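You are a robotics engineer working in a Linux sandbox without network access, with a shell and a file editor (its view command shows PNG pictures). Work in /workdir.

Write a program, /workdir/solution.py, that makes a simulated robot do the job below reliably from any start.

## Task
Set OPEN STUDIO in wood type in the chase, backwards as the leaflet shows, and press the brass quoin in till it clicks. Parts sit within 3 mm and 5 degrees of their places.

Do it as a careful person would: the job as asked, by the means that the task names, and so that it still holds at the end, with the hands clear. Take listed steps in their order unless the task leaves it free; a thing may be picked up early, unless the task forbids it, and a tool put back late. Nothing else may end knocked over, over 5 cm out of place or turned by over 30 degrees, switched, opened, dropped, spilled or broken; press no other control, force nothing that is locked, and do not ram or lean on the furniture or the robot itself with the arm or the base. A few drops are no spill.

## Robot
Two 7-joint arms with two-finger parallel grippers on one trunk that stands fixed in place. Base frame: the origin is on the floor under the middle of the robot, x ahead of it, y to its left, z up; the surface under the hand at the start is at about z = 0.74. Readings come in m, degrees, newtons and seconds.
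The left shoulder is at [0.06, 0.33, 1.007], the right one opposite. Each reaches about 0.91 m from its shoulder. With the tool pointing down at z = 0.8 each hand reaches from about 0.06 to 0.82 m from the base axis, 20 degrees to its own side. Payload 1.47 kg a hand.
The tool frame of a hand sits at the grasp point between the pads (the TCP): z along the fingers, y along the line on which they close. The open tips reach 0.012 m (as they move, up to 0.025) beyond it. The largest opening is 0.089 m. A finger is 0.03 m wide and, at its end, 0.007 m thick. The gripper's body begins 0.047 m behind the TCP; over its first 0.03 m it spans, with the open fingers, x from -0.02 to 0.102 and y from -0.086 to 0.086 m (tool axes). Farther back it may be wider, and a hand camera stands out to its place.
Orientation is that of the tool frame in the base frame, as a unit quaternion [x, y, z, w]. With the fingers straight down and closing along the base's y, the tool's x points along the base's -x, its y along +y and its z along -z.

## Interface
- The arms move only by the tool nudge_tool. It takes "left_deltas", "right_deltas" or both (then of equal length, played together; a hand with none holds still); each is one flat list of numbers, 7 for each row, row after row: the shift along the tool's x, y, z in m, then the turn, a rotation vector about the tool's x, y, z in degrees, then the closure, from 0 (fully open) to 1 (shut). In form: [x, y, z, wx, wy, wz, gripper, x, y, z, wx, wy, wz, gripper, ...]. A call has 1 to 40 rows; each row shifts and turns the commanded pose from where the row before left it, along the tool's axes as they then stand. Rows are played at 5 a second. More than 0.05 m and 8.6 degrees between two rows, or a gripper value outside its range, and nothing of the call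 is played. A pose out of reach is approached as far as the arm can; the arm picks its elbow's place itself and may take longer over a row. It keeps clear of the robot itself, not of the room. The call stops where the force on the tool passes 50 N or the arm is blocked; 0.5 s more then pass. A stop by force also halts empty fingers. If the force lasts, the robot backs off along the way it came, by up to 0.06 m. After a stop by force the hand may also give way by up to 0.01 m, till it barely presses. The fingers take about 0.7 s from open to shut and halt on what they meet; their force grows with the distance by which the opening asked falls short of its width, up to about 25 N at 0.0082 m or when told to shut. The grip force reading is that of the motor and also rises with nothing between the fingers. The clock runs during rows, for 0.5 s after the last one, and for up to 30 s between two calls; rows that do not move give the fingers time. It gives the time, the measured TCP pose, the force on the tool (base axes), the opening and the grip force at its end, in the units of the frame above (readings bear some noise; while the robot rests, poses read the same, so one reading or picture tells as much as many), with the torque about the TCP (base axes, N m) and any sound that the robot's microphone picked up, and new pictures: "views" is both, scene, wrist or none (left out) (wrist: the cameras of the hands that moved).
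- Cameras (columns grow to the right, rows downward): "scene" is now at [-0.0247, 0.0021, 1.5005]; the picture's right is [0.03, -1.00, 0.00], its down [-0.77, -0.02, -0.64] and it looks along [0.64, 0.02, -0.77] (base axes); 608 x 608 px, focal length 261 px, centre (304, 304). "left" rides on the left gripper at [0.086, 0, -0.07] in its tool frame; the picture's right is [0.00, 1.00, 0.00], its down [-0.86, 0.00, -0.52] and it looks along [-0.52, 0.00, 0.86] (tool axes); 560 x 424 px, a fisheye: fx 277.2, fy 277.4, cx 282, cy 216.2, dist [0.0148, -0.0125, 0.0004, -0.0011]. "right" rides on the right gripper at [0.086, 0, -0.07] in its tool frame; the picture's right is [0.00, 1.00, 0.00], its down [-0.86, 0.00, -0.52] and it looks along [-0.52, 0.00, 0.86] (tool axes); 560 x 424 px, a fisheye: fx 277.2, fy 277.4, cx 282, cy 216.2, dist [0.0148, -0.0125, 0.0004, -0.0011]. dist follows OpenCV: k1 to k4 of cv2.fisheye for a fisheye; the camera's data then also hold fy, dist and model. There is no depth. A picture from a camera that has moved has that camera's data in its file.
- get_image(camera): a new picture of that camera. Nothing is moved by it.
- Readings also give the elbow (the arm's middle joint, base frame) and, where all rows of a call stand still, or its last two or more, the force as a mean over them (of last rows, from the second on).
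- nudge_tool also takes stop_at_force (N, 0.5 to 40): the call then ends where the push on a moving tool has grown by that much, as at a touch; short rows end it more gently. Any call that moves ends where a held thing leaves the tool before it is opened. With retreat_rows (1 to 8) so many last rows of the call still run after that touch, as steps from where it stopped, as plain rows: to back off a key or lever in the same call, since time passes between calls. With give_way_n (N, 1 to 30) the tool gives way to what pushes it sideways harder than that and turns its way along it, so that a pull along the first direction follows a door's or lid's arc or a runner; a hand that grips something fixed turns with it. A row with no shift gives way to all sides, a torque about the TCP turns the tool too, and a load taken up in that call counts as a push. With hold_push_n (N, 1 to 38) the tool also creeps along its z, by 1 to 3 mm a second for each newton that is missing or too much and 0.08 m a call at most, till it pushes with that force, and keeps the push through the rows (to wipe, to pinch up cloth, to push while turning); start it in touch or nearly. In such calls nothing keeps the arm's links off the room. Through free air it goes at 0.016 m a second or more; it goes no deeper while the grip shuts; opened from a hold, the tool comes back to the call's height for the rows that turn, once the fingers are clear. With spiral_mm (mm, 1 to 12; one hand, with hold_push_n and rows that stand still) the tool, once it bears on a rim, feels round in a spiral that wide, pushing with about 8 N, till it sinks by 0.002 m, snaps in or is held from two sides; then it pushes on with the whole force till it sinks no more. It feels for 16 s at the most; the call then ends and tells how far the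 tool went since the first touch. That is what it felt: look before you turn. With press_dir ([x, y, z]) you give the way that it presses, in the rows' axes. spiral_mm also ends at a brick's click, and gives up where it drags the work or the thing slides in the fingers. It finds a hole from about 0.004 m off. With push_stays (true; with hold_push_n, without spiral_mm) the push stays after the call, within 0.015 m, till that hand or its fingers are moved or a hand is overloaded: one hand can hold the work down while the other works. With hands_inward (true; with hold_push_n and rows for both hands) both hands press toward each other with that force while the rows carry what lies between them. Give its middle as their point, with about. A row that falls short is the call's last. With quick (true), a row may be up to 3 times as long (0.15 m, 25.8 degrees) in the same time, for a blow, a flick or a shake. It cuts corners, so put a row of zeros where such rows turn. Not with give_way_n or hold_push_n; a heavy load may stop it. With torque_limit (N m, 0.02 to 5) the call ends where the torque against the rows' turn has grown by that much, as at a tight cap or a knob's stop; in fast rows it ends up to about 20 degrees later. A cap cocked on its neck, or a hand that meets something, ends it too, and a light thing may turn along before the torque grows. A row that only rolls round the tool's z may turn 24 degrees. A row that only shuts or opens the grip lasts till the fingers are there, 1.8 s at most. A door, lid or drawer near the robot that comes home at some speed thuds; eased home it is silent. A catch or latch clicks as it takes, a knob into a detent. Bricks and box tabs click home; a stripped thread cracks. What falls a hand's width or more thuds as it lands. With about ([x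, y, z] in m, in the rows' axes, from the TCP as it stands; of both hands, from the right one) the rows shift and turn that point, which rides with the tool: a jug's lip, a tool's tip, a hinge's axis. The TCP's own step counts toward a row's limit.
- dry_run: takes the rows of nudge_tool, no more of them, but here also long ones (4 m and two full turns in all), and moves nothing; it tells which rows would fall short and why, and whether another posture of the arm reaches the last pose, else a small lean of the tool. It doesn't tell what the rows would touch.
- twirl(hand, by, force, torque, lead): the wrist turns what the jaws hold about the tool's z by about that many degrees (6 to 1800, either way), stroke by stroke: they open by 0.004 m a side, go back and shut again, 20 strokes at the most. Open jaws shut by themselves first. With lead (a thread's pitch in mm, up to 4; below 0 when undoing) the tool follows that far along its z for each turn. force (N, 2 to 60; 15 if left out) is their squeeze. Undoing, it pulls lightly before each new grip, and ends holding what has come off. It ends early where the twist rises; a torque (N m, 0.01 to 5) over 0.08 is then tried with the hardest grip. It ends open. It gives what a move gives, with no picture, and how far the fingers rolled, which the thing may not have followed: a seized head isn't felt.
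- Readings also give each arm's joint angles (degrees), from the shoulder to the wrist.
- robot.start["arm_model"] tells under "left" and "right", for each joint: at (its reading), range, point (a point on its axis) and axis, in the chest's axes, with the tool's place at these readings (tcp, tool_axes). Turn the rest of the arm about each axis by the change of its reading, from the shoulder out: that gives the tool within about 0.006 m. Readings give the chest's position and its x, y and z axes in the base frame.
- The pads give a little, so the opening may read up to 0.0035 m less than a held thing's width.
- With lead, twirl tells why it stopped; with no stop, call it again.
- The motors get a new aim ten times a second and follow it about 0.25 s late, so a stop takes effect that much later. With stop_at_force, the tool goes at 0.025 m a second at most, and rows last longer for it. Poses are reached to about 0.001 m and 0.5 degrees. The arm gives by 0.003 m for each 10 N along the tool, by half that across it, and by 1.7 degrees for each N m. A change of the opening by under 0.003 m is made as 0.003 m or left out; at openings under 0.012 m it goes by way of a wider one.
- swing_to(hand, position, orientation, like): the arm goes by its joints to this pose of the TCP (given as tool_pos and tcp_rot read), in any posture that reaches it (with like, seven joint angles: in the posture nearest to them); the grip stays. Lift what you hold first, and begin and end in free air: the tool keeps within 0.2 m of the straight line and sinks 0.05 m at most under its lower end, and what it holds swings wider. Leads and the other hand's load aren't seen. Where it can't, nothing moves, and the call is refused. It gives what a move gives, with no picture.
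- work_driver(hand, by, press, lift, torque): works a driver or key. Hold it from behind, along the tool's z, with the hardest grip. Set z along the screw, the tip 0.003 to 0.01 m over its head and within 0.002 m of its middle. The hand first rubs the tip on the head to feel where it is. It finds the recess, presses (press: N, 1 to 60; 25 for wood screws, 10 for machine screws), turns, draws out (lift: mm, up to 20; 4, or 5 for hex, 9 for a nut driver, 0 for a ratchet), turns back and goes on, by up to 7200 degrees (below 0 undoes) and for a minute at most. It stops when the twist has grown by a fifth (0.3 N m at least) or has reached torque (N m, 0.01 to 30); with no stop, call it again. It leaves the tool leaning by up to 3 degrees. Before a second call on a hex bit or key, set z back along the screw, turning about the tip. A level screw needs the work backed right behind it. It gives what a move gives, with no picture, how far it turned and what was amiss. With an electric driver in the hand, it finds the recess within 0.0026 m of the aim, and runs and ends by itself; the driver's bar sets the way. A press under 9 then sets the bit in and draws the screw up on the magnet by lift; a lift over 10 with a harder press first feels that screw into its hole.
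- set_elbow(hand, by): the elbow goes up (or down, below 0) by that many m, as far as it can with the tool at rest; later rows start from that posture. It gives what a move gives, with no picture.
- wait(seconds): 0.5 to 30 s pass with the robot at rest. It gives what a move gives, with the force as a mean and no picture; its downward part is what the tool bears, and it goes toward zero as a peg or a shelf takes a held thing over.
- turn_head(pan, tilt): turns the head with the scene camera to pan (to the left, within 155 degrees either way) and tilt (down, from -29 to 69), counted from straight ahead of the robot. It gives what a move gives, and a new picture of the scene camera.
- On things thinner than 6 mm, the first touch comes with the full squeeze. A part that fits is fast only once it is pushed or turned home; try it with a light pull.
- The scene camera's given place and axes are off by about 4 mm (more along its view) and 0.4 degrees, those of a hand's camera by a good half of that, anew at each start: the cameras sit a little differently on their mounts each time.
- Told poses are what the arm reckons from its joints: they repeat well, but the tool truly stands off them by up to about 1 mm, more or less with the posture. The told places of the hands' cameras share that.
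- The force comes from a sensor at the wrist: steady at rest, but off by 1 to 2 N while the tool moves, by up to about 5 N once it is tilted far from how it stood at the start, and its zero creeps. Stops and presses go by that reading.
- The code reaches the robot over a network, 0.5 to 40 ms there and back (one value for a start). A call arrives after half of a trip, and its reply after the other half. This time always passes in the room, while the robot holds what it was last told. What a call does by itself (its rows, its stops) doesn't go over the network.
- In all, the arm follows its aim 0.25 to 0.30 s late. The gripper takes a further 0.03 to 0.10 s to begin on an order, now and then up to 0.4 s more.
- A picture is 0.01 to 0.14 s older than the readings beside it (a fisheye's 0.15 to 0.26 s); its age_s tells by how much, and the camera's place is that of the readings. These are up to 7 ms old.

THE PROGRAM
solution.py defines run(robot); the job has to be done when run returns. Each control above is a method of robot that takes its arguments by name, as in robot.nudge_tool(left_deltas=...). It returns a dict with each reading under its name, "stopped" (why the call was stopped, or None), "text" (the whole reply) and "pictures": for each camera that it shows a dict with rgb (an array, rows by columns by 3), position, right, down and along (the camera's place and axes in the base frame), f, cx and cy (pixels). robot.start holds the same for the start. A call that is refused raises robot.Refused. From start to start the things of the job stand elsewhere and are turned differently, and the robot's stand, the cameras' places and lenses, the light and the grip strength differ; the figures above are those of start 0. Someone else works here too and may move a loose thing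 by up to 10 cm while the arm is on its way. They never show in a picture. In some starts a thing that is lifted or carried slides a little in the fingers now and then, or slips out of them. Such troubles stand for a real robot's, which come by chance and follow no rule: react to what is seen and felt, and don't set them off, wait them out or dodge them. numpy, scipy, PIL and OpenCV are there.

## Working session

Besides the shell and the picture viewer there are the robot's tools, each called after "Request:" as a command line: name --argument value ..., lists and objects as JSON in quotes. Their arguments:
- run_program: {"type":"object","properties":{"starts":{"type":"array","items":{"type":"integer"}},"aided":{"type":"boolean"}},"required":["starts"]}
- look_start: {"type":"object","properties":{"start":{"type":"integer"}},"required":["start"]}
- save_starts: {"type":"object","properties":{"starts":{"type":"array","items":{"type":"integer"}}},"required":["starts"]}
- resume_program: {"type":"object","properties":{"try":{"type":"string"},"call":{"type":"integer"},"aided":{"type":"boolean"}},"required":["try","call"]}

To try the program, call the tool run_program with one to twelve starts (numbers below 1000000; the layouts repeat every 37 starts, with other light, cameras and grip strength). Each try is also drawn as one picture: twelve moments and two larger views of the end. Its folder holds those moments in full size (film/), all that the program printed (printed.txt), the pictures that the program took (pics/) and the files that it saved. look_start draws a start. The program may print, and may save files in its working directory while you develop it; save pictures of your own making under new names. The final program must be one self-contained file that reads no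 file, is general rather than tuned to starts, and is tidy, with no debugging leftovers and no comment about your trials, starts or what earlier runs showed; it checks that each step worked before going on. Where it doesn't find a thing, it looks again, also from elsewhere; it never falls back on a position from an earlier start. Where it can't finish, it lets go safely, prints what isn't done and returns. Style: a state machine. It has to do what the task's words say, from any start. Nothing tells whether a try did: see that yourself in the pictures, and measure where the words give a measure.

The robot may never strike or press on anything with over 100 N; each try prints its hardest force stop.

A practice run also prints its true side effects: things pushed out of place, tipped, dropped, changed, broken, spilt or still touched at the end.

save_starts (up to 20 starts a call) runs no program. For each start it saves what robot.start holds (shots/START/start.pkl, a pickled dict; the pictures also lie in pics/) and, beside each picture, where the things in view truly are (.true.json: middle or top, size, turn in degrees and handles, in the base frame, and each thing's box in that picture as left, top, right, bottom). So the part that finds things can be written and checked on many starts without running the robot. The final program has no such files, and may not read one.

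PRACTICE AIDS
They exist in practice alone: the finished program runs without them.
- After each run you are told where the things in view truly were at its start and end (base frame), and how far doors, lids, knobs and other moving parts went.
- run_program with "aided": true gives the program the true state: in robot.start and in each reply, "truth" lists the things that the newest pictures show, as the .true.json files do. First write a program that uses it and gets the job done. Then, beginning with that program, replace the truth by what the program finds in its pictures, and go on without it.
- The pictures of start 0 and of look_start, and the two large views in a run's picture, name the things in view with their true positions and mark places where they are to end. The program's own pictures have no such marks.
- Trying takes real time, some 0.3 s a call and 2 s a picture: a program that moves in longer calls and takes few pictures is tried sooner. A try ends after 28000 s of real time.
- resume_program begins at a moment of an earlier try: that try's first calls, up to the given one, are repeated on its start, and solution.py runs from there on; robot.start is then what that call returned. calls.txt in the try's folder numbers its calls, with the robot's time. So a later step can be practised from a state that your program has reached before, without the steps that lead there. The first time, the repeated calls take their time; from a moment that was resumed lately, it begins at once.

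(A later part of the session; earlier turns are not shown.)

```bash
cd /workdir && ls && wc -l src/*.py && cat build.sh && cat src/a_head.py src/b_shapes.py
```

```text
__pycache__
build.sh
dev.py
lib0.py
pics
replay.py
runs
shots
show_truth.py
solution.py
src
start0
vis.py
    73 src/a_head.py
   163 src/b_shapes.py
   132 src/c_picture.py
    84 src/d_fit.py
   510 src/e_bench.py
   184 src/f_arm.py
   253 src/g_plan.py
   468 src/h_main.py
    53 src/survey_dev.py
   116 src/z_dbg.py
  2036 total
cd /workdir && cat src/[a-h]_*.py src/z_dbg.py > solution.py && python3 -m py_compile solution.py && (python3 -m pyflakes solution.py 2>/dev/null; true)
"""Set OPEN STUDIO in wood type in the chase and lock it with the quoin.

Lengths are in metres and angles in degrees unless a name says otherwise.
The chase's frame has x to the right as the compositor sees it, y toward the
head of the forme and z up; a part that is set has the same axes.
"""
import collections
import functools
import itertools
import re

import cv2
import numpy as np
from scipy.spatial.transform import Rotation

MM = 0.001
UP = np.array([0.0, 0.0, 1.0])


def unit(v):
    return v / (np.linalg.norm(v, axis=-1, keepdims=True) + 1e-12)


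def turn(axis, degrees):
    """Rotation matrix (or a stack of them) about one axis."""
    vectors = np.multiply.outer(np.radians(degrees), unit(np.asarray(axis, float)))
    return Rotation.from_rotvec(vectors).as_matrix()


def angle_between(a, b):
    return np.degrees(np.arccos(np.clip(np.sum(unit(a) * unit(b), axis=-1), -1, 1)))


def sample(image, uv):
    """Bilinear values of an image at pixel places of any shape (..., 2)."""
    flat = uv.reshape(-1, 2).astype(np.float32)
    count = len(flat)
    flat = np.vstack([flat, np.zeros((-count % 256 or 256, 2), np.float32)]).reshape(-1, 256, 2)
    values = cv2.remap(image, flat, None, cv2.INTER_LINEAR, borderMode=cv2.BORDER_REPLICATE)
    return values.reshape(-1, *image.shape[2:])[:count].reshape(*uv.shape[:-1], *image.shape[2:])


class Pose:
    """A rigid transform: place p and axes R (as columns)."""

    def __init__(self, p, R=None):
        self.p = np.array(p, float)
        self.R = np.eye(3) if R is None else np.array(R, float)

    def __matmul__(self, other):
        return Pose(self.p + self.R @ other.p, self.R @ other.R)

    def inverse(self):
        return Pose(-self.R.T @ self.p, self.R.T)

    def to_world(self, points):
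        return np.asarray(points) @ self.R.T + self.p

    def to_local(self, points):
        return (np.asarray(points) - self.p) @ self.R

    def shifted(self, by):
        return Pose(self.p + by, self.R)

    @property
    def yaw(self):
        return np.degrees(np.arctan2(self.R[1, 0], self.R[0, 0]))

    @property
    def tilt(self):
        return angle_between(self.R[:, 2], UP)


# ------------------------------------------------------------------ shapes

DARK, PALE, RED, BRASS, GROUND = range(5)
CORNERS = np.array(list(itertools.product((-1, 1), repeat=3)), float)


def along(a, b, spacing, inset=0.0):
    """Evenly spread points between a and b, and their direction."""
    a, b = np.array(a, float), np.array(b, float)
    way = unit(b - a)
    a, b = a + inset * way, b - inset * way
    n = max(2, int(round(np.linalg.norm(b - a) / spacing)))
    return a + np.outer((np.arange(n) + 0.5) / n, b - a), way


class Shape:
    """Edge points to fit to pictures, and face points of known colour."""

    def __init__(self, size):
        self.half = np.array(size, float) / 2
        self.edge = np.zeros((0, 3))
        self.tangent = np.zeros((0, 3))
        self.beside = np.zeros((0, 2, 3))      # normals of the two faces at an edge
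        self.to_light = np.zeros((0, 3))       # at the rim of a dark mark: the way out of it
        self.relief = 0.0
        self.spot = np.zeros((0, 3))
        self.normal = np.zeros((0, 3))
        self.area = np.zeros(0)
        self.material = np.zeros(0, int)

    def add_edges(self, points, tangent, normal_a, normal_b, to_light=(0, 0, 0)):
        def each(v):
            return np.broadcast_to(np.array(v, float), points.shape)
        self.edge = np.vstack([self.edge, points])
        self.tangent = np.vstack([self.tangent, each(tangent)])
        self.beside = np.vstack([self.beside, np.stack([each(normal_a), each(normal_b)], 1)])
        self.to_light = np.vstack([self.to_light, each(to_light)])

    def add_box(self, low, high, spacing):
        middle, half = (np.array(low) + high) / 2, (np.array(high) - low) / 2
        axes = np.eye(3)
        for k, sa, sb in itertools.product(range(3), (-1, 1), (-1, 1)):
            a, b = sa * axes[(k + 1) % 3], sb * axes[(k + 2) % 3]
            ends = [middle + half * (a + b + s * axes[k]) for s in (-1, 1)]
            self.add_edges(*along(*ends, spacing, inset=1 * MM), a, b)

    def add_faces(self, low, high, material, spacing):
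        """Spots on a box's faces; spacing is that on its top and that on the others."""
        middle, half = (np.array(low) + high) / 2, (np.array(high) - low) / 2
        for normal in np.vstack([np.eye(3), -np.eye(3)]):
            counts = np.where(normal, 1, np.clip(np.round(2 * half / spacing[int(normal[2] < 1)]), 1, 24))
            grid = np.array(list(itertools.product(*[(2 * np.arange(n) + 1) / n - 1 for n in counts])))
            self.spot = np.vstack([self.spot, middle + half * (grid + normal)])
            self.normal = np.vstack([self.normal, np.tile(normal, (len(grid), 1))])
            self.area = np.append(self.area, np.full(len(grid), np.prod(2 * half[normal == 0] / MM) / len(grid)))
            self.material = np.append(self.material, np.full(len(grid), material))

    def edges_from(self, eye):
        """Indices and places of the edge points that face an eye (own frame)."""
        sight = unit(eye - self.edge)
        facing = np.einsum('nkj,nj->nk', self.beside, sight).max(1) > 0.12
        points = self.edge.copy()
        # A raised glyph has dark walls: where they face the eye, it ends at their foot.
        points[np.sum(self.to_light * sight, 1) > 0, 2] -= self.relief
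        return np.flatnonzero(facing), points[facing]


def arc(x, y, radius, first, last):
    angles = np.radians(np.linspace(first, last, 16))
    return [(x + radius * np.cos(a), y + radius * np.sin(a)) for a in angles]


def glyph_strokes(letter):
    """Centre lines (mm) of a letter's strokes, mirrored as on the type's face."""
    hook = arc(0, 8.6, 7.6, 160, -55)
    return {
        'O': [arc(0, 6, 10.2, 0, 180) + arc(0, -6, 10.2, 180, 360) + arc(0, 6, 10.2, 0, 10)],
        'P': [[(8.7, -19), (8.7, 19)], [(11.5, 16.2)] + arc(0.3, 7.2, 9, 90, 270) + [(8.7, -1.8)]],
        'E': [[(7.2, -19), (7.2, 19)], [(-10, 16.2), (10, 16.2)], [(-6.8, 0), (10, 0)], [(-10, -16.2), (10, -16.2)]],
        'N': [[(-10.7, -19), (-10.7, 19)], [(10.7, -19), (10.7, 19)], [(-10.5, -17.3), (10.5, 17.3)]],
        'S': [hook + [(-x, -y) for x, y in hook[::-1]]],
        'T': [[(-11, 16.2), (11, 16.2)], [(0, -19), (0, 19)]],
        'U': [[(-9.2, 19)] + arc(0, -7, 9.2, 180, 360) + [(9.2, 19)]],
        'D': [[(9.7, -19), (9.7, 19)],
              [(12.5, 16.2)] + arc(0.8, 5.7, 10.5, 90, 180) + arc(0.8, -5.7, 10.5, 180, 270) + [(12.5, -16.2)]],
        'I': [[(0, -19), (0, 19)]]}[letter]


def glyph_mask(letter):
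    """The ink of a letter, drawn at 10 px a millimetre about the middle of 500 px."""
    mask = np.zeros((500, 500), np.uint8)
    for stroke in glyph_strokes(letter):
        line = np.array(stroke, float)
        aside = unit(np.gradient(line, axis=0))[:, ::-1] * (-2.8, 2.8)
        for k in range(len(line) - 1):
            quad = np.vstack([(line + aside)[k:k + 2], (line - aside)[k:k + 2][::-1]])
            cv2.fillConvexPoly(mask, np.round(quad * 10 + 250).astype(np.int32), 1)
    return mask


def letter_shape(letter, width):
    shape = Shape((width, 42 * MM, 23 * MM))
    shape.relief = 3 * MM
    shape.add_box(-shape.half, shape.half - (0, 0, shape.relief), 1.5 * MM)
    shape.add_faces(-shape.half, shape.half - (0, 0, shape.relief), PALE, (2.8 * MM, 5 * MM))
    ink = glyph_mask(letter)
    inked = (shape.normal[:, 2] > 0) & (sample(ink, shape.spot[:, :2] / MM * 10 + 250) > 0)
    shape.material[inked] = DARK
    shape.spot[inked, 2] += 0.8 * shape.relief
    for outline in cv2.findContours(ink, cv2.RETR_LIST, cv2.CHAIN_APPROX_NONE)[0]:
        rim = np.column_stack([(outline[:, 0] - 250) * 0.1 * MM, np.full(len(outline), shape.half[2])])
        ahead, behind = unit(np.roll(rim, -10, 0) - rim), unit(rim - np.roll(rim, 10, 0))
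        keep = (angle_between(ahead, behind) < 25) & (np.arange(len(rim)) % 14 == 0)
        way = unit(ahead + behind)[keep]
        shape.add_edges(rim[keep], way, UP, UP, np.cross(UP, way))
    return shape


def block_shape(size, material):
    shape = Shape(np.array(size) * MM)
    shape.add_box(-shape.half, shape.half, 1.5 * MM)
    shape.add_faces(-shape.half, shape.half, material, (5 * MM, 5 * MM))
    return shape


def quoin_shape():
    """Two brass cheeks with a dark slit between them."""
    shape = block_shape((56, 20, 22), BRASS)
    for s, side in itertools.product((-1, 1), repeat=2):
        (x, _, z), y = shape.half, side * 1.2 * MM
        shape.add_edges(*along((-x, y, s * z), (x, y, s * z), 1.5 * MM, MM), s * UP, s * UP, (0, side, 0))
        shape.add_edges(*along((s * x, y, -z), (s * x, y, z), 1.5 * MM, MM), (s, 0, 0), (s, 0, 0), (0, side, 0))
    return shape


LETTER_WIDTHS = dict(O=31, P=28, E=25, N=32, S=26, T=27, U=29, D=30, I=14)
SHAPES = {letter: letter_shape(letter, width * MM) for letter, width in LETTER_WIDTHS.items()}
SHAPES.update(spacer=block_shape((20, 42, 18), RED), stick=block_shape((157, 14, 18), RED), quoin=quoin_shape())

FINGER_WIDTH, FINGER_TIP, FINGER_BACK, PAD_LENGTH = 30 * MM, 6.5 * MM, 12 * MM, 38 * MM
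FULL_GAP = 0.0888


def tip_reach(gap):
    """How far the fingertips stand beyond the TCP; the fingers swing on links."""
    side = 0.03547 - (FULL_GAP - gap) / 2
    return np.sqrt(0.055 ** 2 - side ** 2) - 0.0297


def open_fingers_shape():
    """The outline of the open fingers as the hand's camera sees it (tool frame)."""
    shape = Shape((0.03, 0.1, 0.04))
    near, tip = (1, 0, 0), (0, 0, 1)
    for s in (-1, 1):
        for a, b, out in (((11, 44.4, 10.5), (-12, 44.4, 10.5), tip),
                          ((-13.7, 44.4, 8), (-13.7, 44.4, -19), (-1, 0, 0)),
                          ((15, 47, 10.5), (15, 50.5, 10.5), tip),
                          ((15, 51.6, 9), (15, 51.6, -4), (0, s, 0))):
            ends = np.array([a, b]) * (1, s, 1) * MM
            shape.add_edges(*along(*ends, 0.8 * MM), near, near, out)
    return shape
```

```bash
cd /workdir && cat src/c_picture.py src/d_fit.py
```

```text
# ---------------------------------------------------------------- pictures

# A colour is (lightness, red over green, green over blue) in logarithms, taken against the board's.
# Each material: its range of lightness; mean, slope with lightness and spread of either hue; its weight.
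COLOURS = ((DARK, (-2.4, -0.6), (-0.05, 0.00, 0.060), (-0.14, 0.00, 0.130), 1.0),
           (DARK, (-0.6, -0.1), (-0.11, 0.00, 0.045), (-0.22, 0.00, 0.080), 0.3),
           (PALE, (-1.0, 0.55), (0.020, -0.17, 0.030), (0.155, -0.17, 0.055), 0.5),
           (RED, (-1.8, 0.15), (0.240, -0.14, 0.060), (0.230, -0.08, 0.090), 0.5),
           (BRASS, (-1.7, 0.20), (0.040, -0.22, 0.070), (0.500, -0.15, 0.160), 0.7),
           (GROUND, (-0.6, 0.80), (-0.01, -0.15, 0.024), (-0.005, -0.10, 0.036), 1.0))
TABLE_COLOUR = np.array([0.44, -0.10, -0.055])


def colour_of(rgb):
    red, green, blue = np.moveaxis(np.log(rgb + 8.0), -1, 0)
    return np.stack([(red + green + blue) / 3, red - green, green - blue], -1)


def material_shares(colour):
    """For each material, how likely each pixel is to show it."""
    light = colour[..., 0]
    shares = np.zeros((5, *light.shape), np.float32)
    for material, (low, high), *hues, weight in COLOURS:
        a, b = ((colour[..., k + 1] - mean - slope * light) / spread for k, (mean, slope, spread) in enumerate(hues))
        misfit = (a * a + b * b - 1.2 * a * b) / 0.64 + ((light - np.clip(light, low, high)) / 0.12) ** 2
        shares[material] += weight / (hues[0][2] * hues[1][2]) * (1 + misfit / 8) ** -5
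    return shares / (shares.sum(0) + 0.15)


class Picture:
    """A picture with its camera's geometry."""

    def __init__(self, data):
        self.rgb = np.asarray(data['rgb'])
        axes = np.column_stack([data['right'], data['down'], data['along']])
        self.camera = Pose(data['position'], Rotation.from_matrix(axes).as_matrix())
        self.focal = np.array([data['f'], data.get('fy', data['f'])], float)
        self.centre = np.array([data['cx'], data['cy']], float)
        self.dist = data.get('dist')
        self.clear = np.ones(self.rgb.shape[:2], np.float32)

    def shows(self, uv):
        return sample(self.clear, uv) > 0.99

    def bend(self, angle):
        k, a2 = self.dist, angle * angle
        return angle * (1 + a2 * (k[0] + a2 * (k[1] + a2 * (k[2] + a2 * k[3]))))

    def project(self, points):
        local = self.camera.to_local(points)
        across, depth = local[..., :2], local[..., 2:]
        if self.dist is None:
            return self.centre + self.focal * across / np.maximum(depth, 1e-3)
        radius = np.sqrt(across[..., :1] ** 2 + across[..., 1:] ** 2) + 1e-9
        angle = np.minimum(np.arctan2(radius, depth), 1.6)
        return self.centre + self.focal * across * (self.bend(angle) / radius)

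    def rays(self, uv):
        across = (np.asarray(uv, float) - self.centre) / self.focal
        radius = np.linalg.norm(across, axis=-1, keepdims=True) + 1e-9
        angle = radius.copy()
        for _ in range(3):
            angle *= radius / self.bend(angle)
        return np.concatenate([across / radius * np.sin(angle), np.cos(angle)], -1) @ self.camera.R.T

    def on_level(self, uv, z):
        rays = self.rays(uv)
        return self.camera.p + rays * (z - self.camera.p[2]) / np.minimum(rays[..., 2:], -0.05)


class HandPicture(Picture):
    """A picture of a hand's camera, whose pose in the tool's frame is mount."""

    def __init__(self, data, tool, gap, mount):
        super().__init__(data)
        self.tool = tool
        self.camera = tool @ mount
        self.smooth = cv2.GaussianBlur(self.rgb.astype(np.float32), (0, 0), 0.7)
        self.clear = self.clear_of_hand(gap)
        light = self.smooth.mean(2)
        grain = np.abs(light[:, 2:] - light[:, :-2]) / (light[:, 1:-1] + 25)
        self.grain = max(float(np.median(grain[self.clear[:, 1:-1] > 0])), 0.003)
        self.warmth = self.shares = self.bare = self.votes = None

    def take_standard(self, board_colour):
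        """Sort the pixels into materials, given the colour that the board has in this picture."""
        colour = (colour_of(self.smooth) - board_colour).astype(np.float32)
        self.warmth = colour[..., 1] + colour[..., 2]
        self.shares = material_shares(colour)
        self.bare = (self.shares[DARK] < 0.5) * (self.warmth > -0.38).astype(np.float32)
        self.votes = 2 * self.shares[:GROUND] - 1
        self.votes[PALE] += 0.5 * self.shares[GROUND]

    def clear_of_hand(self, gap):
        """Mask of the pixels that neither the hand nor the lens's rim covers."""
        clear = np.zeros(self.rgb.shape[:2], np.uint8)
        cv2.circle(clear, tuple(int(v) for v in self.centre), int(1.04 * self.focal[0]), 1, -1)
        clear[:2] = clear[365:] = clear[:, :2] = clear[:, -2:] = 0
        y, z = gap / 2, tip_reach(gap) - 1 * MM
        for s in (-1, 1):
            for width, outline in (
                    (0.0155, [(y, z), (y + FINGER_TIP, z), (y + FINGER_TIP, z - 0.04), (y, z - 0.04)]),
                    (0.010, [(y, z - 0.005), (y + 0.013, z - 0.005), (y + 0.013, z - 0.04), (y, z - 0.04)]),
                    (0.015, [(y + 0.001, z - 0.037), (y + 0.016, z - 0.037), (y + 0.04, z - 0.05),
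                             (y + 0.04, z - 0.07), (0.015, -0.06)])):
                corners = [(x * width, s * a, b) for x in (-1, 1) for a, b in outline]
                points = np.vstack([np.linspace(a, b, 5) for a, b in itertools.combinations(corners, 2)])
                hull = cv2.convexHull(np.round(self.project(self.tool.to_world(points))).astype(np.int32))
                cv2.fillConvexPoly(clear, hull, 0)
        return cv2.erode(clear, np.ones((5, 5), np.uint8)).astype(np.float32)

    def nearest_edges(self, uv, normal, polarity, reach):
        """Offsets (px) to the likeliest edge along each normal, and how distinct that is (0 to 1)."""
        steps = np.arange(-int(2 * reach) - 3, int(2 * reach) + 4) * 0.5
        line = uv[:, None] + steps[:, None] * normal[:, None]
        aside = normal[:, None, ::-1] * (-1, 1)
        profile = sample(self.smooth, np.stack([line - aside, line, line + aside])).mean(0)
        change = profile[:, 4:] - profile[:, :-4]
        size = np.where(polarity[:, None] != 0, np.maximum(polarity[:, None] * change.mean(2), 0),
                        np.sqrt(np.mean(change ** 2 + 3 * (change - change.mean(2, keepdims=True)) ** 2, 2)))
        contrast = size / (profile[:, 2:-2].mean(2) + 25)
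        floor = np.where(polarity != 0, 0.2, 0.03 + 3 * self.grain)[:, None]
        distinct = contrast ** 2 / (contrast ** 2 + floor ** 2)
        before, here, after = size[:, :-2], size[:, 1:-1], size[:, 2:]
        offsets = steps[3:-3]
        merit = (here >= before) * (here > after) * distinct[:, 1:-1] * np.exp(-(offsets / reach) ** 2)
        rows, best = np.arange(len(uv)), merit.argmax(1)
        before, here, after = before[rows, best], here[rows, best], after[rows, best]
        fine = 0.25 * (after - before) / np.maximum(2 * here - before - after, 1e-6)
        return offsets[best] + np.clip(fine, -0.25, 0.25), (merit[rows, best] > 0) * distinct[rows, best + 1]


# ------------------------------------------------------ fitting to pictures

def hidden(points, eye, boxes):
    """Which points lie behind one of the boxes (pose, half size), seen from the eye."""
    covered = np.zeros(len(points), bool)
    for pose, half in boxes:
        start = pose.to_local(eye)
        way = pose.to_local(points) - start + 1e-12
        a, b = (-half - start) / way, (half - start) / way
        enter, leave = np.minimum(a, b).max(1), np.maximum(a, b).min(1)
        covered |= (enter < leave) & (enter < 0.985) & (leave > 0)
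    return covered


def measure_edges(shape, pose, picture, reach, boxes=(), masked=True):
    """For the shape's visible edge points: index, offset (px), distinctness and Jacobian."""
    eye = picture.camera.p
    index, local = shape.edges_from(pose.to_local(eye))
    points = pose.to_world(local)
    uv = picture.project(points)
    if masked:
        keep = picture.shows(uv) & ~hidden(points, eye, boxes)
        index, points, uv = index[keep], points[keep], uv[keep]
    if len(index) < 6:
        return None
    slope = (picture.project(points[:, None] + 1e-4 * np.eye(3)) - uv[:, None]) / 1e-4
    tangent = np.einsum('nk,nkj->nj', shape.tangent[index] @ pose.R.T, slope)
    normal = unit(tangent[:, ::-1] * (-1, 1))
    gain = np.einsum('nkj,nj->nk', slope, normal)
    polarity = np.sign(np.sum(gain * (shape.to_light[index] @ pose.R.T), 1))
    scale = picture.focal[0] / np.linalg.norm(pose.p - eye)
    offset, distinct = picture.nearest_edges(uv, normal, polarity, np.clip(reach * scale, 1.5, 14))
    return index, offset, distinct, np.hstack([gain, np.cross(points - pose.p, gain)])


FREE = (0.02, 0.02, 0.02, 25, 25, 25)
LEVEL = (0.02, 0.02, 1e-5, 0.01, 0.01, 25)


def fit(shape, pose, pictures, freedom=FREE, reaches=(4, 3, 2, 1.5, 1, 1), boxes=(), axes=np.eye(3), masked=True):
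    """Pull a pose onto the pictures' edges.

    freedom tells how far it may go along and about the given axes; reaches are
    the search widths of the rounds in mm.
    """
    basis = np.kron(np.eye(2), axes) * np.concatenate([freedom[:3], np.radians(freedom[3:])])
    gone = np.zeros(6)
    for reach in reaches:
        found = [measure_edges(shape, pose, picture, reach * MM, boxes, masked) for picture in pictures]
        found = [m for m in found if m is not None]
        if not found:
            break
        _, offset, distinct, jacobian = (np.concatenate(column) for column in zip(*found))
        jacobian = jacobian @ basis
        step = np.zeros(6)
        for spread in (2 * reach, reach, max(0.6 * reach, 0.7)):
            weight = distinct ** 2 / (1 + ((offset - jacobian @ step) / spread) ** 2) ** 2
            weighted = jacobian.T * weight
            step = np.linalg.solve(weighted @ jacobian + np.eye(6), weighted @ offset - gone)
        gone += step
        move = basis @ step
        pose = Pose(pose.p + move[:3], Rotation.from_rotvec(move[3:]).as_matrix() @ pose.R)
    return pose


def edge_support(shape, pose, pictures, boxes=(), masked=True):
    """The share of the shape's visible edges that the pictures show, and how many points tell it."""
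    found = [measure_edges(shape, pose, picture, 1.2 * MM, boxes, masked) for picture in pictures]
    values = [m[2] * np.exp(-(m[1] / 1.3) ** 2) for m in found if m is not None]
    if not values:
        return 0.0, 0
    values = np.concatenate(values)
    return float(values.mean()), len(values)


def find_mount(shots, mount):
    """The camera's true pose on the hand, from the open fingers in pictures (data, tool pose)."""
    fingers = open_fingers_shape()
    pictures = [HandPicture(data, Pose((0, 0, 0)), FULL_GAP, mount) for data, _ in shots]
    seen = fit(fingers, Pose((0, 0, 0)), pictures, (0.003, 0.003, 0.003, 0.03, 0.03, 0.03),
               (6, 5, 3, 2, 1, 1), masked=False)
    return seen.inverse() @ mount, edge_support(fingers, seen, pictures, masked=False)[0]
```

```bash
cd /workdir && cat src/e_bench.py
```

```text
# ------------------------------------------------------ what is on the bench

CHASE_OUTER = np.array([191, 166]) * MM
CHASE_INNER = np.array([159, 134]) * MM
CHASE_FLOOR, CHASE_WALL = 4 * MM, 10 * MM
BOARD_SIZE = np.array([0.8, 0.3, 0.012])
LEAFLET_SIZE, LEAFLET_LEAN = np.array([0.42, 0.30]), 18
RIGHT, AHEAD = np.eye(3)[:2]
BACK_OFF = 3 * MM
SAME_BOTH_WAYS = ('O', 'N', 'S', 'I', 'spacer', 'stick', 'quoin')
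FAMILIES = (((DARK, PALE), tuple(LETTER_WIDTHS)), ((RED,), ('spacer', 'stick')), ((BRASS,), ('quoin',)))
FACES_UP = [np.eye(3), turn((0, 1, 0), 90), turn((0, 1, 0), -90),
            turn((1, 0, 0), 90), turn((1, 0, 0), -90), turn((0, 1, 0), 180)]


def slab_shape(size, low, high, spacing):
    shape = Shape((*size, high - low))
    shape.add_box((*-size / 2, low), (*size / 2, high), spacing)
    return shape


CHASE = slab_shape(CHASE_OUTER, -CHASE_FLOOR, CHASE_WALL - 1.1 * MM, 2 * MM)      # its rim is bevelled
BOARD = slab_shape(BOARD_SIZE[:2], -BOARD_SIZE[2], 0, 5 * MM)


def find_slab(pictures, size, z, hollow=(0, 0)):
    """Where a dark, level rectangle or frame lies in the pictures, and how well it matches."""
    step, rim = 4 * MM, 0.03
    grid = np.stack(np.meshgrid(np.arange(0.1, 1.25, step), np.arange(-0.9, 0.9, step), [z], indexing='ij'), -1)[:, :, 0]
    tone = total = 0
    for picture in pictures:
        uv = picture.project(grid)
        colour = colour_of(sample(picture.rgb.astype(np.float32), uv))
        weight = (picture.shows(uv) + 1e-4) / np.linalg.norm(grid - picture.camera.p, axis=-1) ** 8
        tone += weight * (colour @ (0.5, 1, 1) if size[0] < 0.3 else colour[..., 0])
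        total += weight
    best = (-1, None)
    for yaw in range(-120, -59, 3):
        axes = turn(UP, yaw)[:2, :2]
        reach = np.ceil(np.abs(axes) @ (size / 2 + rim) / step).astype(int)
        cells = np.abs(np.stack(np.meshgrid(*[np.arange(-n, n + 1) * step for n in reach], indexing='ij'), -1) @ axes)
        outside = (cells - size / 2).max(-1)
        counts = (outside < rim) & (2 * cells >= hollow).any(-1)
        match = np.nan_to_num(cv2.matchTemplate((tone / total).astype(np.float32), (outside > 0).astype(np.float32),
                                                cv2.TM_CCOEFF_NORMED, mask=counts.astype(np.float32)), posinf=0)
        peak = np.unravel_index(match.argmax(), match.shape)
        if match[peak] > best[0]:
            best = (match[peak], Pose(grid[tuple(peak + reach)], turn(UP, yaw)))
    return best


def box_distance(points, box):
    """How far points lie outside a box (pose, half size); below 0 inside."""
    beyond = np.abs(box[0].to_local(points)) - box[1]
    return np.linalg.norm(np.maximum(beyond, 0), axis=-1) + np.minimum(beyond.max(-1), 0)


def levelled(R):
    """The nearest axes of which one stands straight up."""
    k = np.abs(R[2]).argmax()
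    axis = R[:, k] * np.sign(R[2, k])
    return turn(np.cross(axis, UP), angle_between(axis, UP)) @ R


def slant(R):
    """The angle by which a block is off lying on one of its faces."""
    return np.degrees(np.arccos(min(np.abs(R[2]).max(), 1)))


def colour_evidence(shape, places, axes, pictures, boxes=()):
    """For many poses: the area (mm2) whose colour speaks for the shape less that against, and all its area."""
    evidence, area, views = np.zeros((3, len(places)))
    points = places[:, None] + shape.spot @ axes.transpose(0, 2, 1)
    for picture in pictures:
        sight = np.einsum('ki,kij->kj', unit(picture.camera.p - places), axes)
        weight = np.maximum(sight @ shape.normal.T, 0) * shape.area
        which, spot = np.nonzero(weight)
        weight, seen = weight[which, spot], points[which, spot]
        u, v = np.clip(np.round(picture.project(seen)), 0, np.array(picture.clear.shape[::-1]) - 1).astype(int).T
        clear = picture.clear[v, u] * ~hidden(seen, picture.camera.p, boxes)
        evidence += np.bincount(which, weight * clear * picture.votes[shape.material[spot], v, u], len(places))
        shown = np.bincount(which, weight * clear, len(places))
        area += shown
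        views += shown / np.bincount(which, weight, len(places))
    views = np.maximum(views, 0.7)
    return evidence / views, area / views


class Part:
    """One piece of type or furniture, and where it was last seen."""

    def __init__(self, kind, pose):
        self.kind, self.shape, self.pose = kind, SHAPES[kind], pose
        if kind not in LETTER_WIDTHS and pose.tilt > 90:
            self.pose = Pose(pose.p, pose.R @ turn((1, 0, 0), 180))
        self.colour = self.edges = self.evidence = 0.0
        self.views = []

    @property
    def box(self):
        return self.pose, self.shape.half

    @property
    def merit(self):
        doubt = 0.7 if self.kind == 'quoin' and self.pose.tilt > 45 else 1      # its slit shows only lengthwise
        return doubt * self.evidence * self.edges ** 2

    @property
    def confirmed(self):
        return self.colour > 0.25 and self.edges > 0.45

    def judge(self, pictures, boxes=()):
        """Note how well pictures bear the pose out."""
        evidence, area = colour_evidence(self.shape, self.pose.p[None], self.pose.R[None], pictures, boxes)
        self.evidence, self.colour = max(evidence[0], 0), evidence[0] / max(area[0], 100)
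        self.edges = edge_support(self.shape, self.pose, pictures, boxes)[0]
        self.views = pictures
        return self


class Slot:
    """A part's place in the chase when all is pushed up to the far right corner.

    The part is lowered a little off its place and slid home by feel: the ways
    in early while its foot is still above the wall, those in late at the end.
    """

    def __init__(self, kind, x, y, early, late, longest_drop):
        self.kind, self.early, self.late, self.longest_drop = kind, early, late, longest_drop
        self.place = np.array([x, y, SHAPES[kind].half[2]])
        self.part = None


def forme():
    """The slots in the leaflet's order. Type reads from right to left."""
    slots, y = [], CHASE_INNER[1] / 2
    for row in (('spacer', *'OPEN', 'spacer'), 'STUDIO'):
        x = CHASE_INNER[0] / 2
        for k, kind in enumerate(row):
            half = SHAPES[kind].half
            early, late = ([RIGHT], [AHEAD]) if k == len(row) - 1 else ([], [RIGHT, AHEAD])
            slots.append(Slot(kind, x - half[0], y - half[1], early, late, 7 * MM))
            x -= 2 * half[0]
        y -= 2 * half[1] + SHAPES['stick'].half[1]
        slots.append(Slot('stick', 0, y, [], [AHEAD], 12.5 * MM))
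        y -= SHAPES['stick'].half[1]
    return slots + [Slot('quoin', 0, y - SHAPES['quoin'].half[1], [AHEAD], [], 5.5 * MM)]


class Bench:
    """What is known of the work: chase (middle of its floor), board (middle of its top), leaflet and parts."""

    def __init__(self, chase, board):
        self.chase, self.board = chase, board
        self.leaflet = board @ Pose((0, BOARD_SIZE[1] / 2 + 0.02, -BOARD_SIZE[2]))
        self.slots, self.loose, self.survey = forme(), [], []
        self.lost_chase = False
        self.random = np.random.default_rng(0)

    @property
    def in_forme(self):
        return [slot.part for slot in self.slots if slot.part]

    @property
    def table_z(self):
        return self.board.p[2] - BOARD_SIZE[2]

    def off_board(self, points):
        return (np.abs(self.board.to_local(points)[..., :2]) - BOARD_SIZE[:2] / 2).max(-1)

    def off_chase(self, points, size=CHASE_OUTER):
        return (np.abs(self.chase.to_local(points)[..., :2]) - size / 2).max(-1)

    def ground_under(self, points):
        return np.select([self.off_chase(points, CHASE_INNER + 0.004) < 0, self.off_chase(points) < 0,
                          self.off_board(points) < 0],
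                         [self.chase.p[2], self.chase.p[2] + CHASE_WALL, self.board.p[2]], self.table_z)

    def chase_boxes(self):
        outer, inner, boxes = CHASE_OUTER / 2, CHASE_INNER / 2, []
        wall, z = (outer - inner) / 2, CHASE_WALL / 2
        for s in (-1, 1):
            boxes += [((s * (inner[0] + wall[0]), 0, z), (wall[0], outer[1], z)),
                      ((0, s * (inner[1] + wall[1]), z), (outer[0], wall[1], z))]
        return [(self.chase @ Pose(middle), np.array(half)) for middle, half in boxes]

    def board_box(self):
        return self.board @ Pose((0, 0, -BOARD_SIZE[2] / 2)), BOARD_SIZE / 2

    def leaflet_box(self):
        half = np.array([LEAFLET_SIZE[0] / 2 + 0.04, 0.05, LEAFLET_SIZE[1] / 2])
        return self.leaflet @ Pose((0, 0, 0), turn((1, 0, 0), -LEAFLET_LEAN)) @ Pose((0, *half[1:])), half

    def boxes_near(self, point, but=None, within=0.07):
        """The things that may hide what lies at a point."""
        boxes = [part.box for part in self.loose + self.in_forme if part is not but]
        return [box for box in boxes + self.chase_boxes() + [self.board_box()] if box_distance(point, box) < within]

    # ---- the fixed things

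    def read_colours(self, picture):
        """Give a picture its votes for each material, with the board and the table as the standard."""
        uv = np.stack(np.meshgrid(*[np.arange(0, n, 6) for n in picture.clear.shape[::-1]]), -1).reshape(-1, 2)
        points = picture.on_level(uv, self.board.p[2])
        off = self.off_board(points)
        plain = (picture.shows(uv) & (self.off_chase(points) > 0.025) & (np.abs(off) > 0.015) & (off < 0.15)
                 & (self.board.to_local(points)[:, 1] < BOARD_SIZE[1] / 2))
        values = colour_of(sample(picture.smooth, uv)) - np.outer(off > 0, TABLE_COLOUR)
        picture.take_standard(np.median(values[plain] if plain.sum() > 30 else values, axis=0))

    def measure_fixed_things(self, pictures):
        """Fit chase, board and leaflet; tells whether the first two were seen."""
        match, chase = find_slab(pictures, CHASE_OUTER, self.chase.p[2] + 6 * MM, CHASE_INNER * bool(self.in_forme))
        chase = fit(CHASE, chase.shifted(-6 * MM * UP), pictures, (0.03, 0.03, 0.002, 0.01, 0.01, 5),
                    (6, 5, 4, 3, 2, 1.5, 1, 1), [part.box for part in self.in_forme])
        board = self.board if self.survey else self.board.shifted(chase.p - self.chase.p)
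        board = fit(BOARD, Pose((*board.p[:2], chase.p[2] - CHASE_FLOOR), board.R), pictures, LEVEL,
                    (15, 12, 8, 5, 3, 2, 1.5, 1, 1))
        dbg('fixed', match, chase.p * 1000, chase.yaw, board.p * 1000, edge_support(CHASE, chase, pictures)[0], edge_support(BOARD, board, pictures)[0])
        if match < 0.6 or min(edge_support(CHASE, chase, pictures)[0], edge_support(BOARD, board, pictures)[0]) < 0.3:
            return False
        self.move_chase(chase)
        self.board, self.survey, self.lost_chase = board, pictures, False
        for picture in pictures:
            self.read_colours(picture)
        self.measure_leaflet(pictures)
        return True

    def measure_leaflet(self, pictures):
        """Find the leaflet's foot: where white paper begins behind the board, on the left and on the right."""
        depths = BOARD_SIZE[1] / 2 + np.arange(0.012, 0.15, 0.002)
        feet = []
        for side in (-1, 1):
            grid = np.stack(np.meshgrid(side * np.linspace(0.03, 0.17, 30), depths, [-BOARD_SIZE[2]]), -1)[:, :, 0]
            points = self.board.to_world(grid)
            white, seen = np.zeros((2, len(depths)))
            for picture in pictures:
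                uv = picture.project(points)
                shown = picture.shows(uv) & (np.linalg.norm(points - picture.camera.p, axis=-1) < 0.36)
                white += np.sum(shown & (sample(picture.warmth, uv) < -0.4), 1)
                seen += shown.sum(1)
            feet.append(depths[np.argmax(white > 0.4 * seen + 2)])
        yaw = np.clip(np.degrees((feet[1] - feet[0]) / 0.2), -3, 3)
        self.leaflet = self.board @ Pose((0, min(np.mean(feet), min(feet) + 0.005), -BOARD_SIZE[2]), turn(UP, yaw))

    def is_bare(self, spot, radius):
        """Whether the last survey showed bare table or board all round a spot."""
        points = spot + radius * np.vstack([turn(UP, np.arange(0, 360, 20)) @ (r, 0, 0) for r in (0.35, 0.7, 1)])
        best = np.zeros(len(points))
        for picture in self.survey:
            if np.linalg.norm(picture.camera.p - spot) < 0.42:
                uv = picture.project(points)
                best = np.maximum(best, picture.shows(uv) * sample(picture.bare, uv))
        return np.mean(best > 0.5) > 0.93

    # ---- the loose parts

    def views_of(self, shape, pose, pictures, least=0.45):
        """The pictures that show a part best, the best first."""
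        points = pose.to_world(shape.edge[::7])
        share = np.array([picture.shows(picture.project(points)).mean() for picture in pictures])
        distance = np.array([np.linalg.norm(picture.camera.p - pose.p) for picture in pictures])
        order = np.argsort(distance / (share + 0.01))
        return [pictures[k] for k in order[:4] if share[k] > least and distance[k] < 0.42]

    def laid_flat(self, shape, pose, eye):
        """The pose moved along the line of sight till it lies flat on the ground."""
        R = levelled(pose.R)
        z = self.ground_under(pose.p) + np.abs(R[2]) @ shape.half
        return Pose(eye + (pose.p - eye) * (z - eye[2]) / (pose.p[2] - eye[2]), R)

    def could_rest(self, part):
        """Whether a slanting part has a step or another part to lean on."""
        points = part.pose.to_world(part.shape.edge)
        ground = self.ground_under(points)
        if any(box_distance(points, other.box).min() < 3 * MM for other in self.loose + self.in_forme
               if np.linalg.norm(other.pose.p - part.pose.p) > 0.012):
            return True
        return np.ptp(ground) > 3 * MM and abs(np.min(points[:, 2] - ground)) < 5 * MM

    def settle(self, kind, pose, pictures, boxes, reaches=(3, 2, 1.5, 1, 1)):
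        """The part that the pictures show near a pose: lying flat, unless they clearly say otherwise."""
        shape = SHAPES[kind]
        free = Part(kind, fit(shape, pose, pictures, FREE, reaches, boxes)).judge(pictures, boxes)
        free.evidence *= 0.9 if self.could_rest(free) else 0.6
        flats = [self.laid_flat(shape, start, pictures[0].camera.p) for start in (free.pose, pose)]
        if np.linalg.norm(flats[0].p - flats[1].p) < 1.5 * MM:
            del flats[1]
        flat = max((Part(kind, fit(shape, start, pictures, LEVEL, reaches[1:], boxes)).judge(pictures, boxes)
                    for start in flats), key=lambda part: part.merit)
        near = slant(free.pose.R) < 2.5 and np.linalg.norm(free.pose.p - flat.pose.p) < 2.5 * MM
        return flat if flat.merit > (0.7 if near else 1) * free.merit else free

    def unexplained_patches(self, picture, materials):
        """Patches of a picture in a part's colours where no known thing is: (rank, pixel) for each."""
        mask = ((picture.shares[list(materials)].sum(0) > 0.55) * picture.clear).astype(np.uint8)
        if PALE in materials:
            mask = cv2.morphologyEx(mask, cv2.MORPH_CLOSE, np.ones((3, 3), np.uint8))
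        known = [part.box for part in self.loose + self.in_forme]
        if DARK in materials:
            iron = self.hull_mask(picture, [(self.chase, np.append(CHASE_OUTER / 2, CHASE_WALL))])
            mask[(iron > 0) & (picture.shares[PALE] < 0.4)] = 0
        mask[self.hull_mask(picture, known) > 0] = 0
        count, labels, stats, middles = cv2.connectedComponentsWithStats(
            cv2.morphologyEx(mask, cv2.MORPH_OPEN, np.ones((3, 3), np.uint8)))
        cut = set(np.unique(labels[cv2.erode(picture.clear, np.ones((5, 5))) == 0]))
        patches = []
        for k in range(1, count):
            place = picture.on_level(middles[k], self.board.p[2] + 0.01)
            distance = np.linalg.norm(place - picture.camera.p)
            area = stats[k, cv2.CC_STAT_AREA] * (distance / MM / picture.focal[0]) ** 2
            if (distance > 0.40 or not 200 < area < 9000 or self.off_board(place) > 0.2
                    or self.board.to_local(place)[1] > BOARD_SIZE[1] / 2 + 0.1
                    or hidden(place[None], picture.camera.p, [self.leaflet_box()])[0]
                    or picture.shares[materials[-1]][labels == k].mean() < 0.2):
                continue
            patches.append((distance + 0.2 * (k in cut), middles[k]))
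        return patches

    @staticmethod
    def hull_mask(picture, boxes):
        mask = np.zeros(picture.clear.shape, np.uint8)
        for pose, half in boxes:
            corners = CORNERS * (half + 2 * MM)
            outline = np.vstack([np.linspace(a, b, 5) for a, b in itertools.combinations(corners, 2)])
            cv2.fillConvexPoly(mask, cv2.convexHull(np.round(picture.project(pose.to_world(outline))).astype(np.int32)), 1)
        return mask

    def likely_axes(self, kind, place):
        """Ways a part may lie at a place: on any face, or tipped over an edge of the board."""
        faces = FACES_UP if kind in LETTER_WIDTHS else FACES_UP[:2] + FACES_UP[3:4] * (kind != 'stick')
        yaws = turn(UP, np.arange(0, 360 if kind in LETTER_WIDTHS else 180, 4 if kind == 'stick' else 10))
        axes = [yaws @ face for face in faces]
        local = self.board.to_local(place)
        for k in (0, 1):
            if abs(abs(local[k]) - BOARD_SIZE[k] / 2) < 0.04:
                hinge = np.cross(UP, self.board.R[:, k]) * np.sign(local[k])
                axes += [turn(hinge, tip) @ yaws for tip in ((7,) if kind == 'stick' else (18, 30))]
        return np.concatenate(axes)

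    def identify(self, picture, pixel, kinds, pictures):
        """The part that best explains a patch of a picture, if any does."""
        place = picture.on_level(pixel, self.board.p[2] + 0.008)
        boxes = self.boxes_near(place, within=0.04)
        views = [picture] + [view for view in self.views_of(SHAPES['O'], Pose(place), pictures) if view is not picture][:2]
        guesses = []
        for kind in kinds:
            shape, axes = SHAPES[kind], self.likely_axes(kind, place)
            above = np.abs(axes[:, 2]) @ shape.half
            flat = np.abs(axes[:, 2]).max(1) > 0.999
            for ground in {float(self.ground_under(place + shift)) for shift in 0.012 * CORNERS}:
                places = picture.on_level(pixel, (np.where(flat, ground, self.table_z) + above)[:, None])
                evidence = colour_evidence(shape, places, axes, views[:1])[0]
                guesses += [(evidence[k], kind, Pose(places[k], axes[k])) for k in self.distinct_best(evidence, axes)]
        guesses = sorted(guesses, key=lambda guess: -guess[0])[:14]
        guesses = [self.climb(kind, pose, views) for _, kind, pose in guesses]
        guesses = sorted(guesses, key=lambda guess: -guess[0])[:6]
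        parts = []
        for evidence, kind, pose in guesses:
            views = self.views_of(SHAPES[kind], pose, pictures)
            if views and evidence > max(100, 0.6 * guesses[0][0]):
                parts.append(self.settle(kind, pose, views, boxes))
        if not parts:
            return None
        part = self.best_reading(max(parts, key=lambda part: part.merit), boxes)
        return part if part.confirmed else None

    def best_reading(self, part, boxes):
        """The part, or what else might lie in its place: another letter, or the block on another face."""
        pose, views = part.pose, part.views
        if part.kind not in LETTER_WIDTHS:
            long_axis = np.eye(3)[part.shape.half.argmax()]
            others = [(part.kind, pose @ Pose((0, 0, 0), turn(long_axis, 90)))]
        else:
            others = [(kind, pose @ Pose((0, 0, 0), turn(UP, yaw))) for kind in LETTER_WIDTHS
                      for yaw in (0, 180)[:1 if kind in SAME_BOTH_WAYS else 2]]
            others = sorted(others, key=lambda other: -Part(*other).judge(views, boxes).evidence)[:4]
        return max([part] + [self.settle(*other, views, boxes) for other in others], key=lambda part: part.merit)

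    @staticmethod
    def distinct_best(evidence, axes, count=3):
        chosen = []
        for k in np.argsort(-evidence)[:60]:
            if len(chosen) < count and all(np.sum(axes[k] * axes[j]) < 2.5 for j in chosen):
                chosen.append(k)
        return chosen

    def climb(self, kind, pose, pictures):
        """Improve a rough pose by its colours, in a random search that narrows."""
        shape, place, axes = SHAPES[kind], pose.p, pose.R
        spin = np.radians(6) * min(1, 0.03 / shape.half.max())
        for width in (1.3, 1.1, 0.9, 0.7, 0.5, 0.3):
            steps = self.random.normal(size=(40, 6)) * width * (self.random.random((40, 6)) < 0.6)
            steps[0] = 0
            places = place + (steps[:, :3] * (1.5 * MM + 0.1 * shape.half)) @ axes.T * (1, 1, 0.6)
            turned = Rotation.from_rotvec(steps[:, 3:] * spin * (0.5, 0.5, 1)).as_matrix() @ axes
            evidence = colour_evidence(shape, places, turned, pictures)[0]
            best = evidence.argmax()
            place, axes = places[best], turned[best]
        return evidence[best], kind, Pose(place, axes)

    def discover(self, pictures):
        """Add the parts that the pictures show and that aren't known yet."""
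        for materials, kinds in FAMILIES:
            tried = []
            while True:
                patches = [(rank, k, pixel) for k, picture in enumerate(pictures)
                           for rank, pixel in self.unexplained_patches(picture, materials)
                           if not any(j == k and np.linalg.norm(pixel - old) < 4 for j, old in tried)]
                for _, k, pixel in sorted(patches, key=lambda patch: patch[0]):
                    tried.append((k, pixel))
                    part = self.identify(pictures[k], pixel, kinds, pictures)
                    if part and all(box_distance(part.pose.p, other.box) > 0 for other in self.loose + self.in_forme):
                        self.loose.append(part)
                        break
                else:
                    break

    def forget_missing(self, pictures):
        """Drop the loose parts that new pictures should show and don't."""
        for part in list(self.loose):
            views = [view for view in self.views_of(part.shape, part.pose, pictures, least=0.7)
                     if np.linalg.norm(view.camera.p - part.pose.p) < 0.33]
            boxes = self.boxes_near(part.pose.p, but=part)
            if views and Part(part.kind, part.pose).judge(views, boxes).colour < -0.1:
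                self.loose.remove(part)

    def look_closer(self, part, picture):
        """Measure a loose part anew in a close picture. Gives the part as now known, or None if it's gone."""
        self.loose.remove(part)
        boxes = self.boxes_near(part.pose.p)
        seen = self.best_reading(self.settle(part.kind, part.pose, [picture], boxes), boxes)
        if slant(seen.pose.R) > 1 and np.linalg.norm(seen.pose.p - part.pose.p) < 5 * MM:
            together = self.settle(seen.kind, seen.pose, [picture] + part.views[:3], boxes)
            if Part(together.kind, together.pose).judge([picture], boxes).edges > 0.8 * seen.edges:
                seen = together
        if seen.colour < 0.4 or seen.edges < 0.5:
            return None
        self.loose.append(seen)
        return seen

    # ---- the forme

    def find_seated(self, slot, pictures):
        """A slot's part as the pictures show it, standing on the chase's floor near where it was."""
        shape, was = slot.part.shape, self.chase.inverse() @ slot.part.pose
        boxes = self.boxes_near(slot.part.pose.p, but=slot.part, within=0.1)
        steps = np.array(list(itertools.product(np.arange(-8, 7, 2) * MM, np.arange(-10, 7, 2) * MM, (-6, -3, 0, 3, 6))))
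        steps[:, 2] *= min(1, 0.03 / shape.half[0])
        places, axes = was.p + steps * (1, 1, 0), turn(UP, steps[:, 2]) @ was.R
        inside = (np.abs(places) + np.abs(axes) @ shape.half)[:, :2] < CHASE_INNER / 2 + 2 * MM
        places, axes = self.chase.to_world(places), self.chase.R @ axes
        evidence = colour_evidence(shape, places, axes, pictures, boxes)[0] - 1e4 * ~inside.all(1)
        starts = [slot.part.pose] + [Pose(places[k], axes[k]) for k in np.argsort(-evidence)[:2]]
        freedom = (0.4 * MM if slot.kind == 'stick' else 2 * MM, 2 * MM, 1e-5, 0.01, 0.01, 3)
        parts = [Part(slot.kind, fit(shape, start, pictures, freedom, (1.5, 1.5, 1, 1), boxes, self.chase.R))
                 .judge(pictures, boxes) for start in starts]
        parts[0].evidence *= 1.1
        return max(parts, key=lambda part: part.merit)

    def review_forme(self, pictures):
        """Measure the set parts anew. Gives the slots whose parts are in doubt."""
        doubts = []
        for slot in self.slots:
            views = slot.part and self.views_of(slot.part.shape, slot.part.pose, pictures)
            if not views:
                doubts += [slot] if slot.part and not slot.part.confirmed else []
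                continue
            part = self.find_seated(slot, views)
            local = self.chase.inverse() @ part.pose
            dbg('  forme', slot.kind, (local.p - slot.place)[:2] * 1000, (local.yaw + 90) % 180 - 90, part.colour, part.edges, show=not slot.part.confirmed)
            if part.confirmed:
                slot.part = part
            elif part.colour < -0.1 or not slot.part.confirmed:
                doubts.append(slot)
        return doubts

    def follow_chase(self, pictures, boxes=()):
        """Measure the chase anew, since it may slide; what is set in it goes along. Tells whether it was seen."""
        boxes = [part.box for part in self.in_forme + self.loose] + list(boxes)
        for reaches in ((2.5, 1.5, 1, 1), (10, 7, 5, 3, 2, 1, 1)):
            chase = fit(CHASE, self.chase, pictures, (0.005, 0.005, 1e-5, 0.01, 0.01, 2), reaches, boxes)
            support, count = edge_support(CHASE, chase, pictures, boxes)
            dbg('  follow', support, count)
            if support > 0.5 and count > 60:
                self.move_chase(chase)
                return True
        return False

    def move_chase(self, chase):
        for part in self.in_forme:
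            part.pose = chase @ self.chase.inverse() @ part.pose
        self.chase = chase


def find_in_hand(kind, expected, picture):
    """The held part, which may have slid and turned between the pads."""
    shape, axes = SHAPES[kind], picture.tool.R
    slides = np.array(list(itertools.product(np.arange(-9, 10, 3) * MM, np.arange(-3, 13, 3) * MM, range(-32, 33, 8))))
    slides[:, 2] *= min(1, 0.03 / shape.half.max())
    places = expected.p + slides[:, :2] @ axes[:, ::2].T
    turned = turn(axes[:, 1], slides[:, 2]) @ expected.R
    evidence = colour_evidence(shape, places, turned, [picture])[0]
    starts = [expected] + [Pose(places[k], turned[k]) for k in np.argsort(-evidence)[:3]]
    parts = [Part(kind, fit(shape, start, [picture], (0.01, 3e-4, 0.01, 1, 20, 1), (2.5, 2, 1.5, 1, 0.7), axes=axes))
             .judge([picture]) for start in starts]
    parts[0].evidence *= 1.1
    return max(parts, key=lambda part: part.merit)
```

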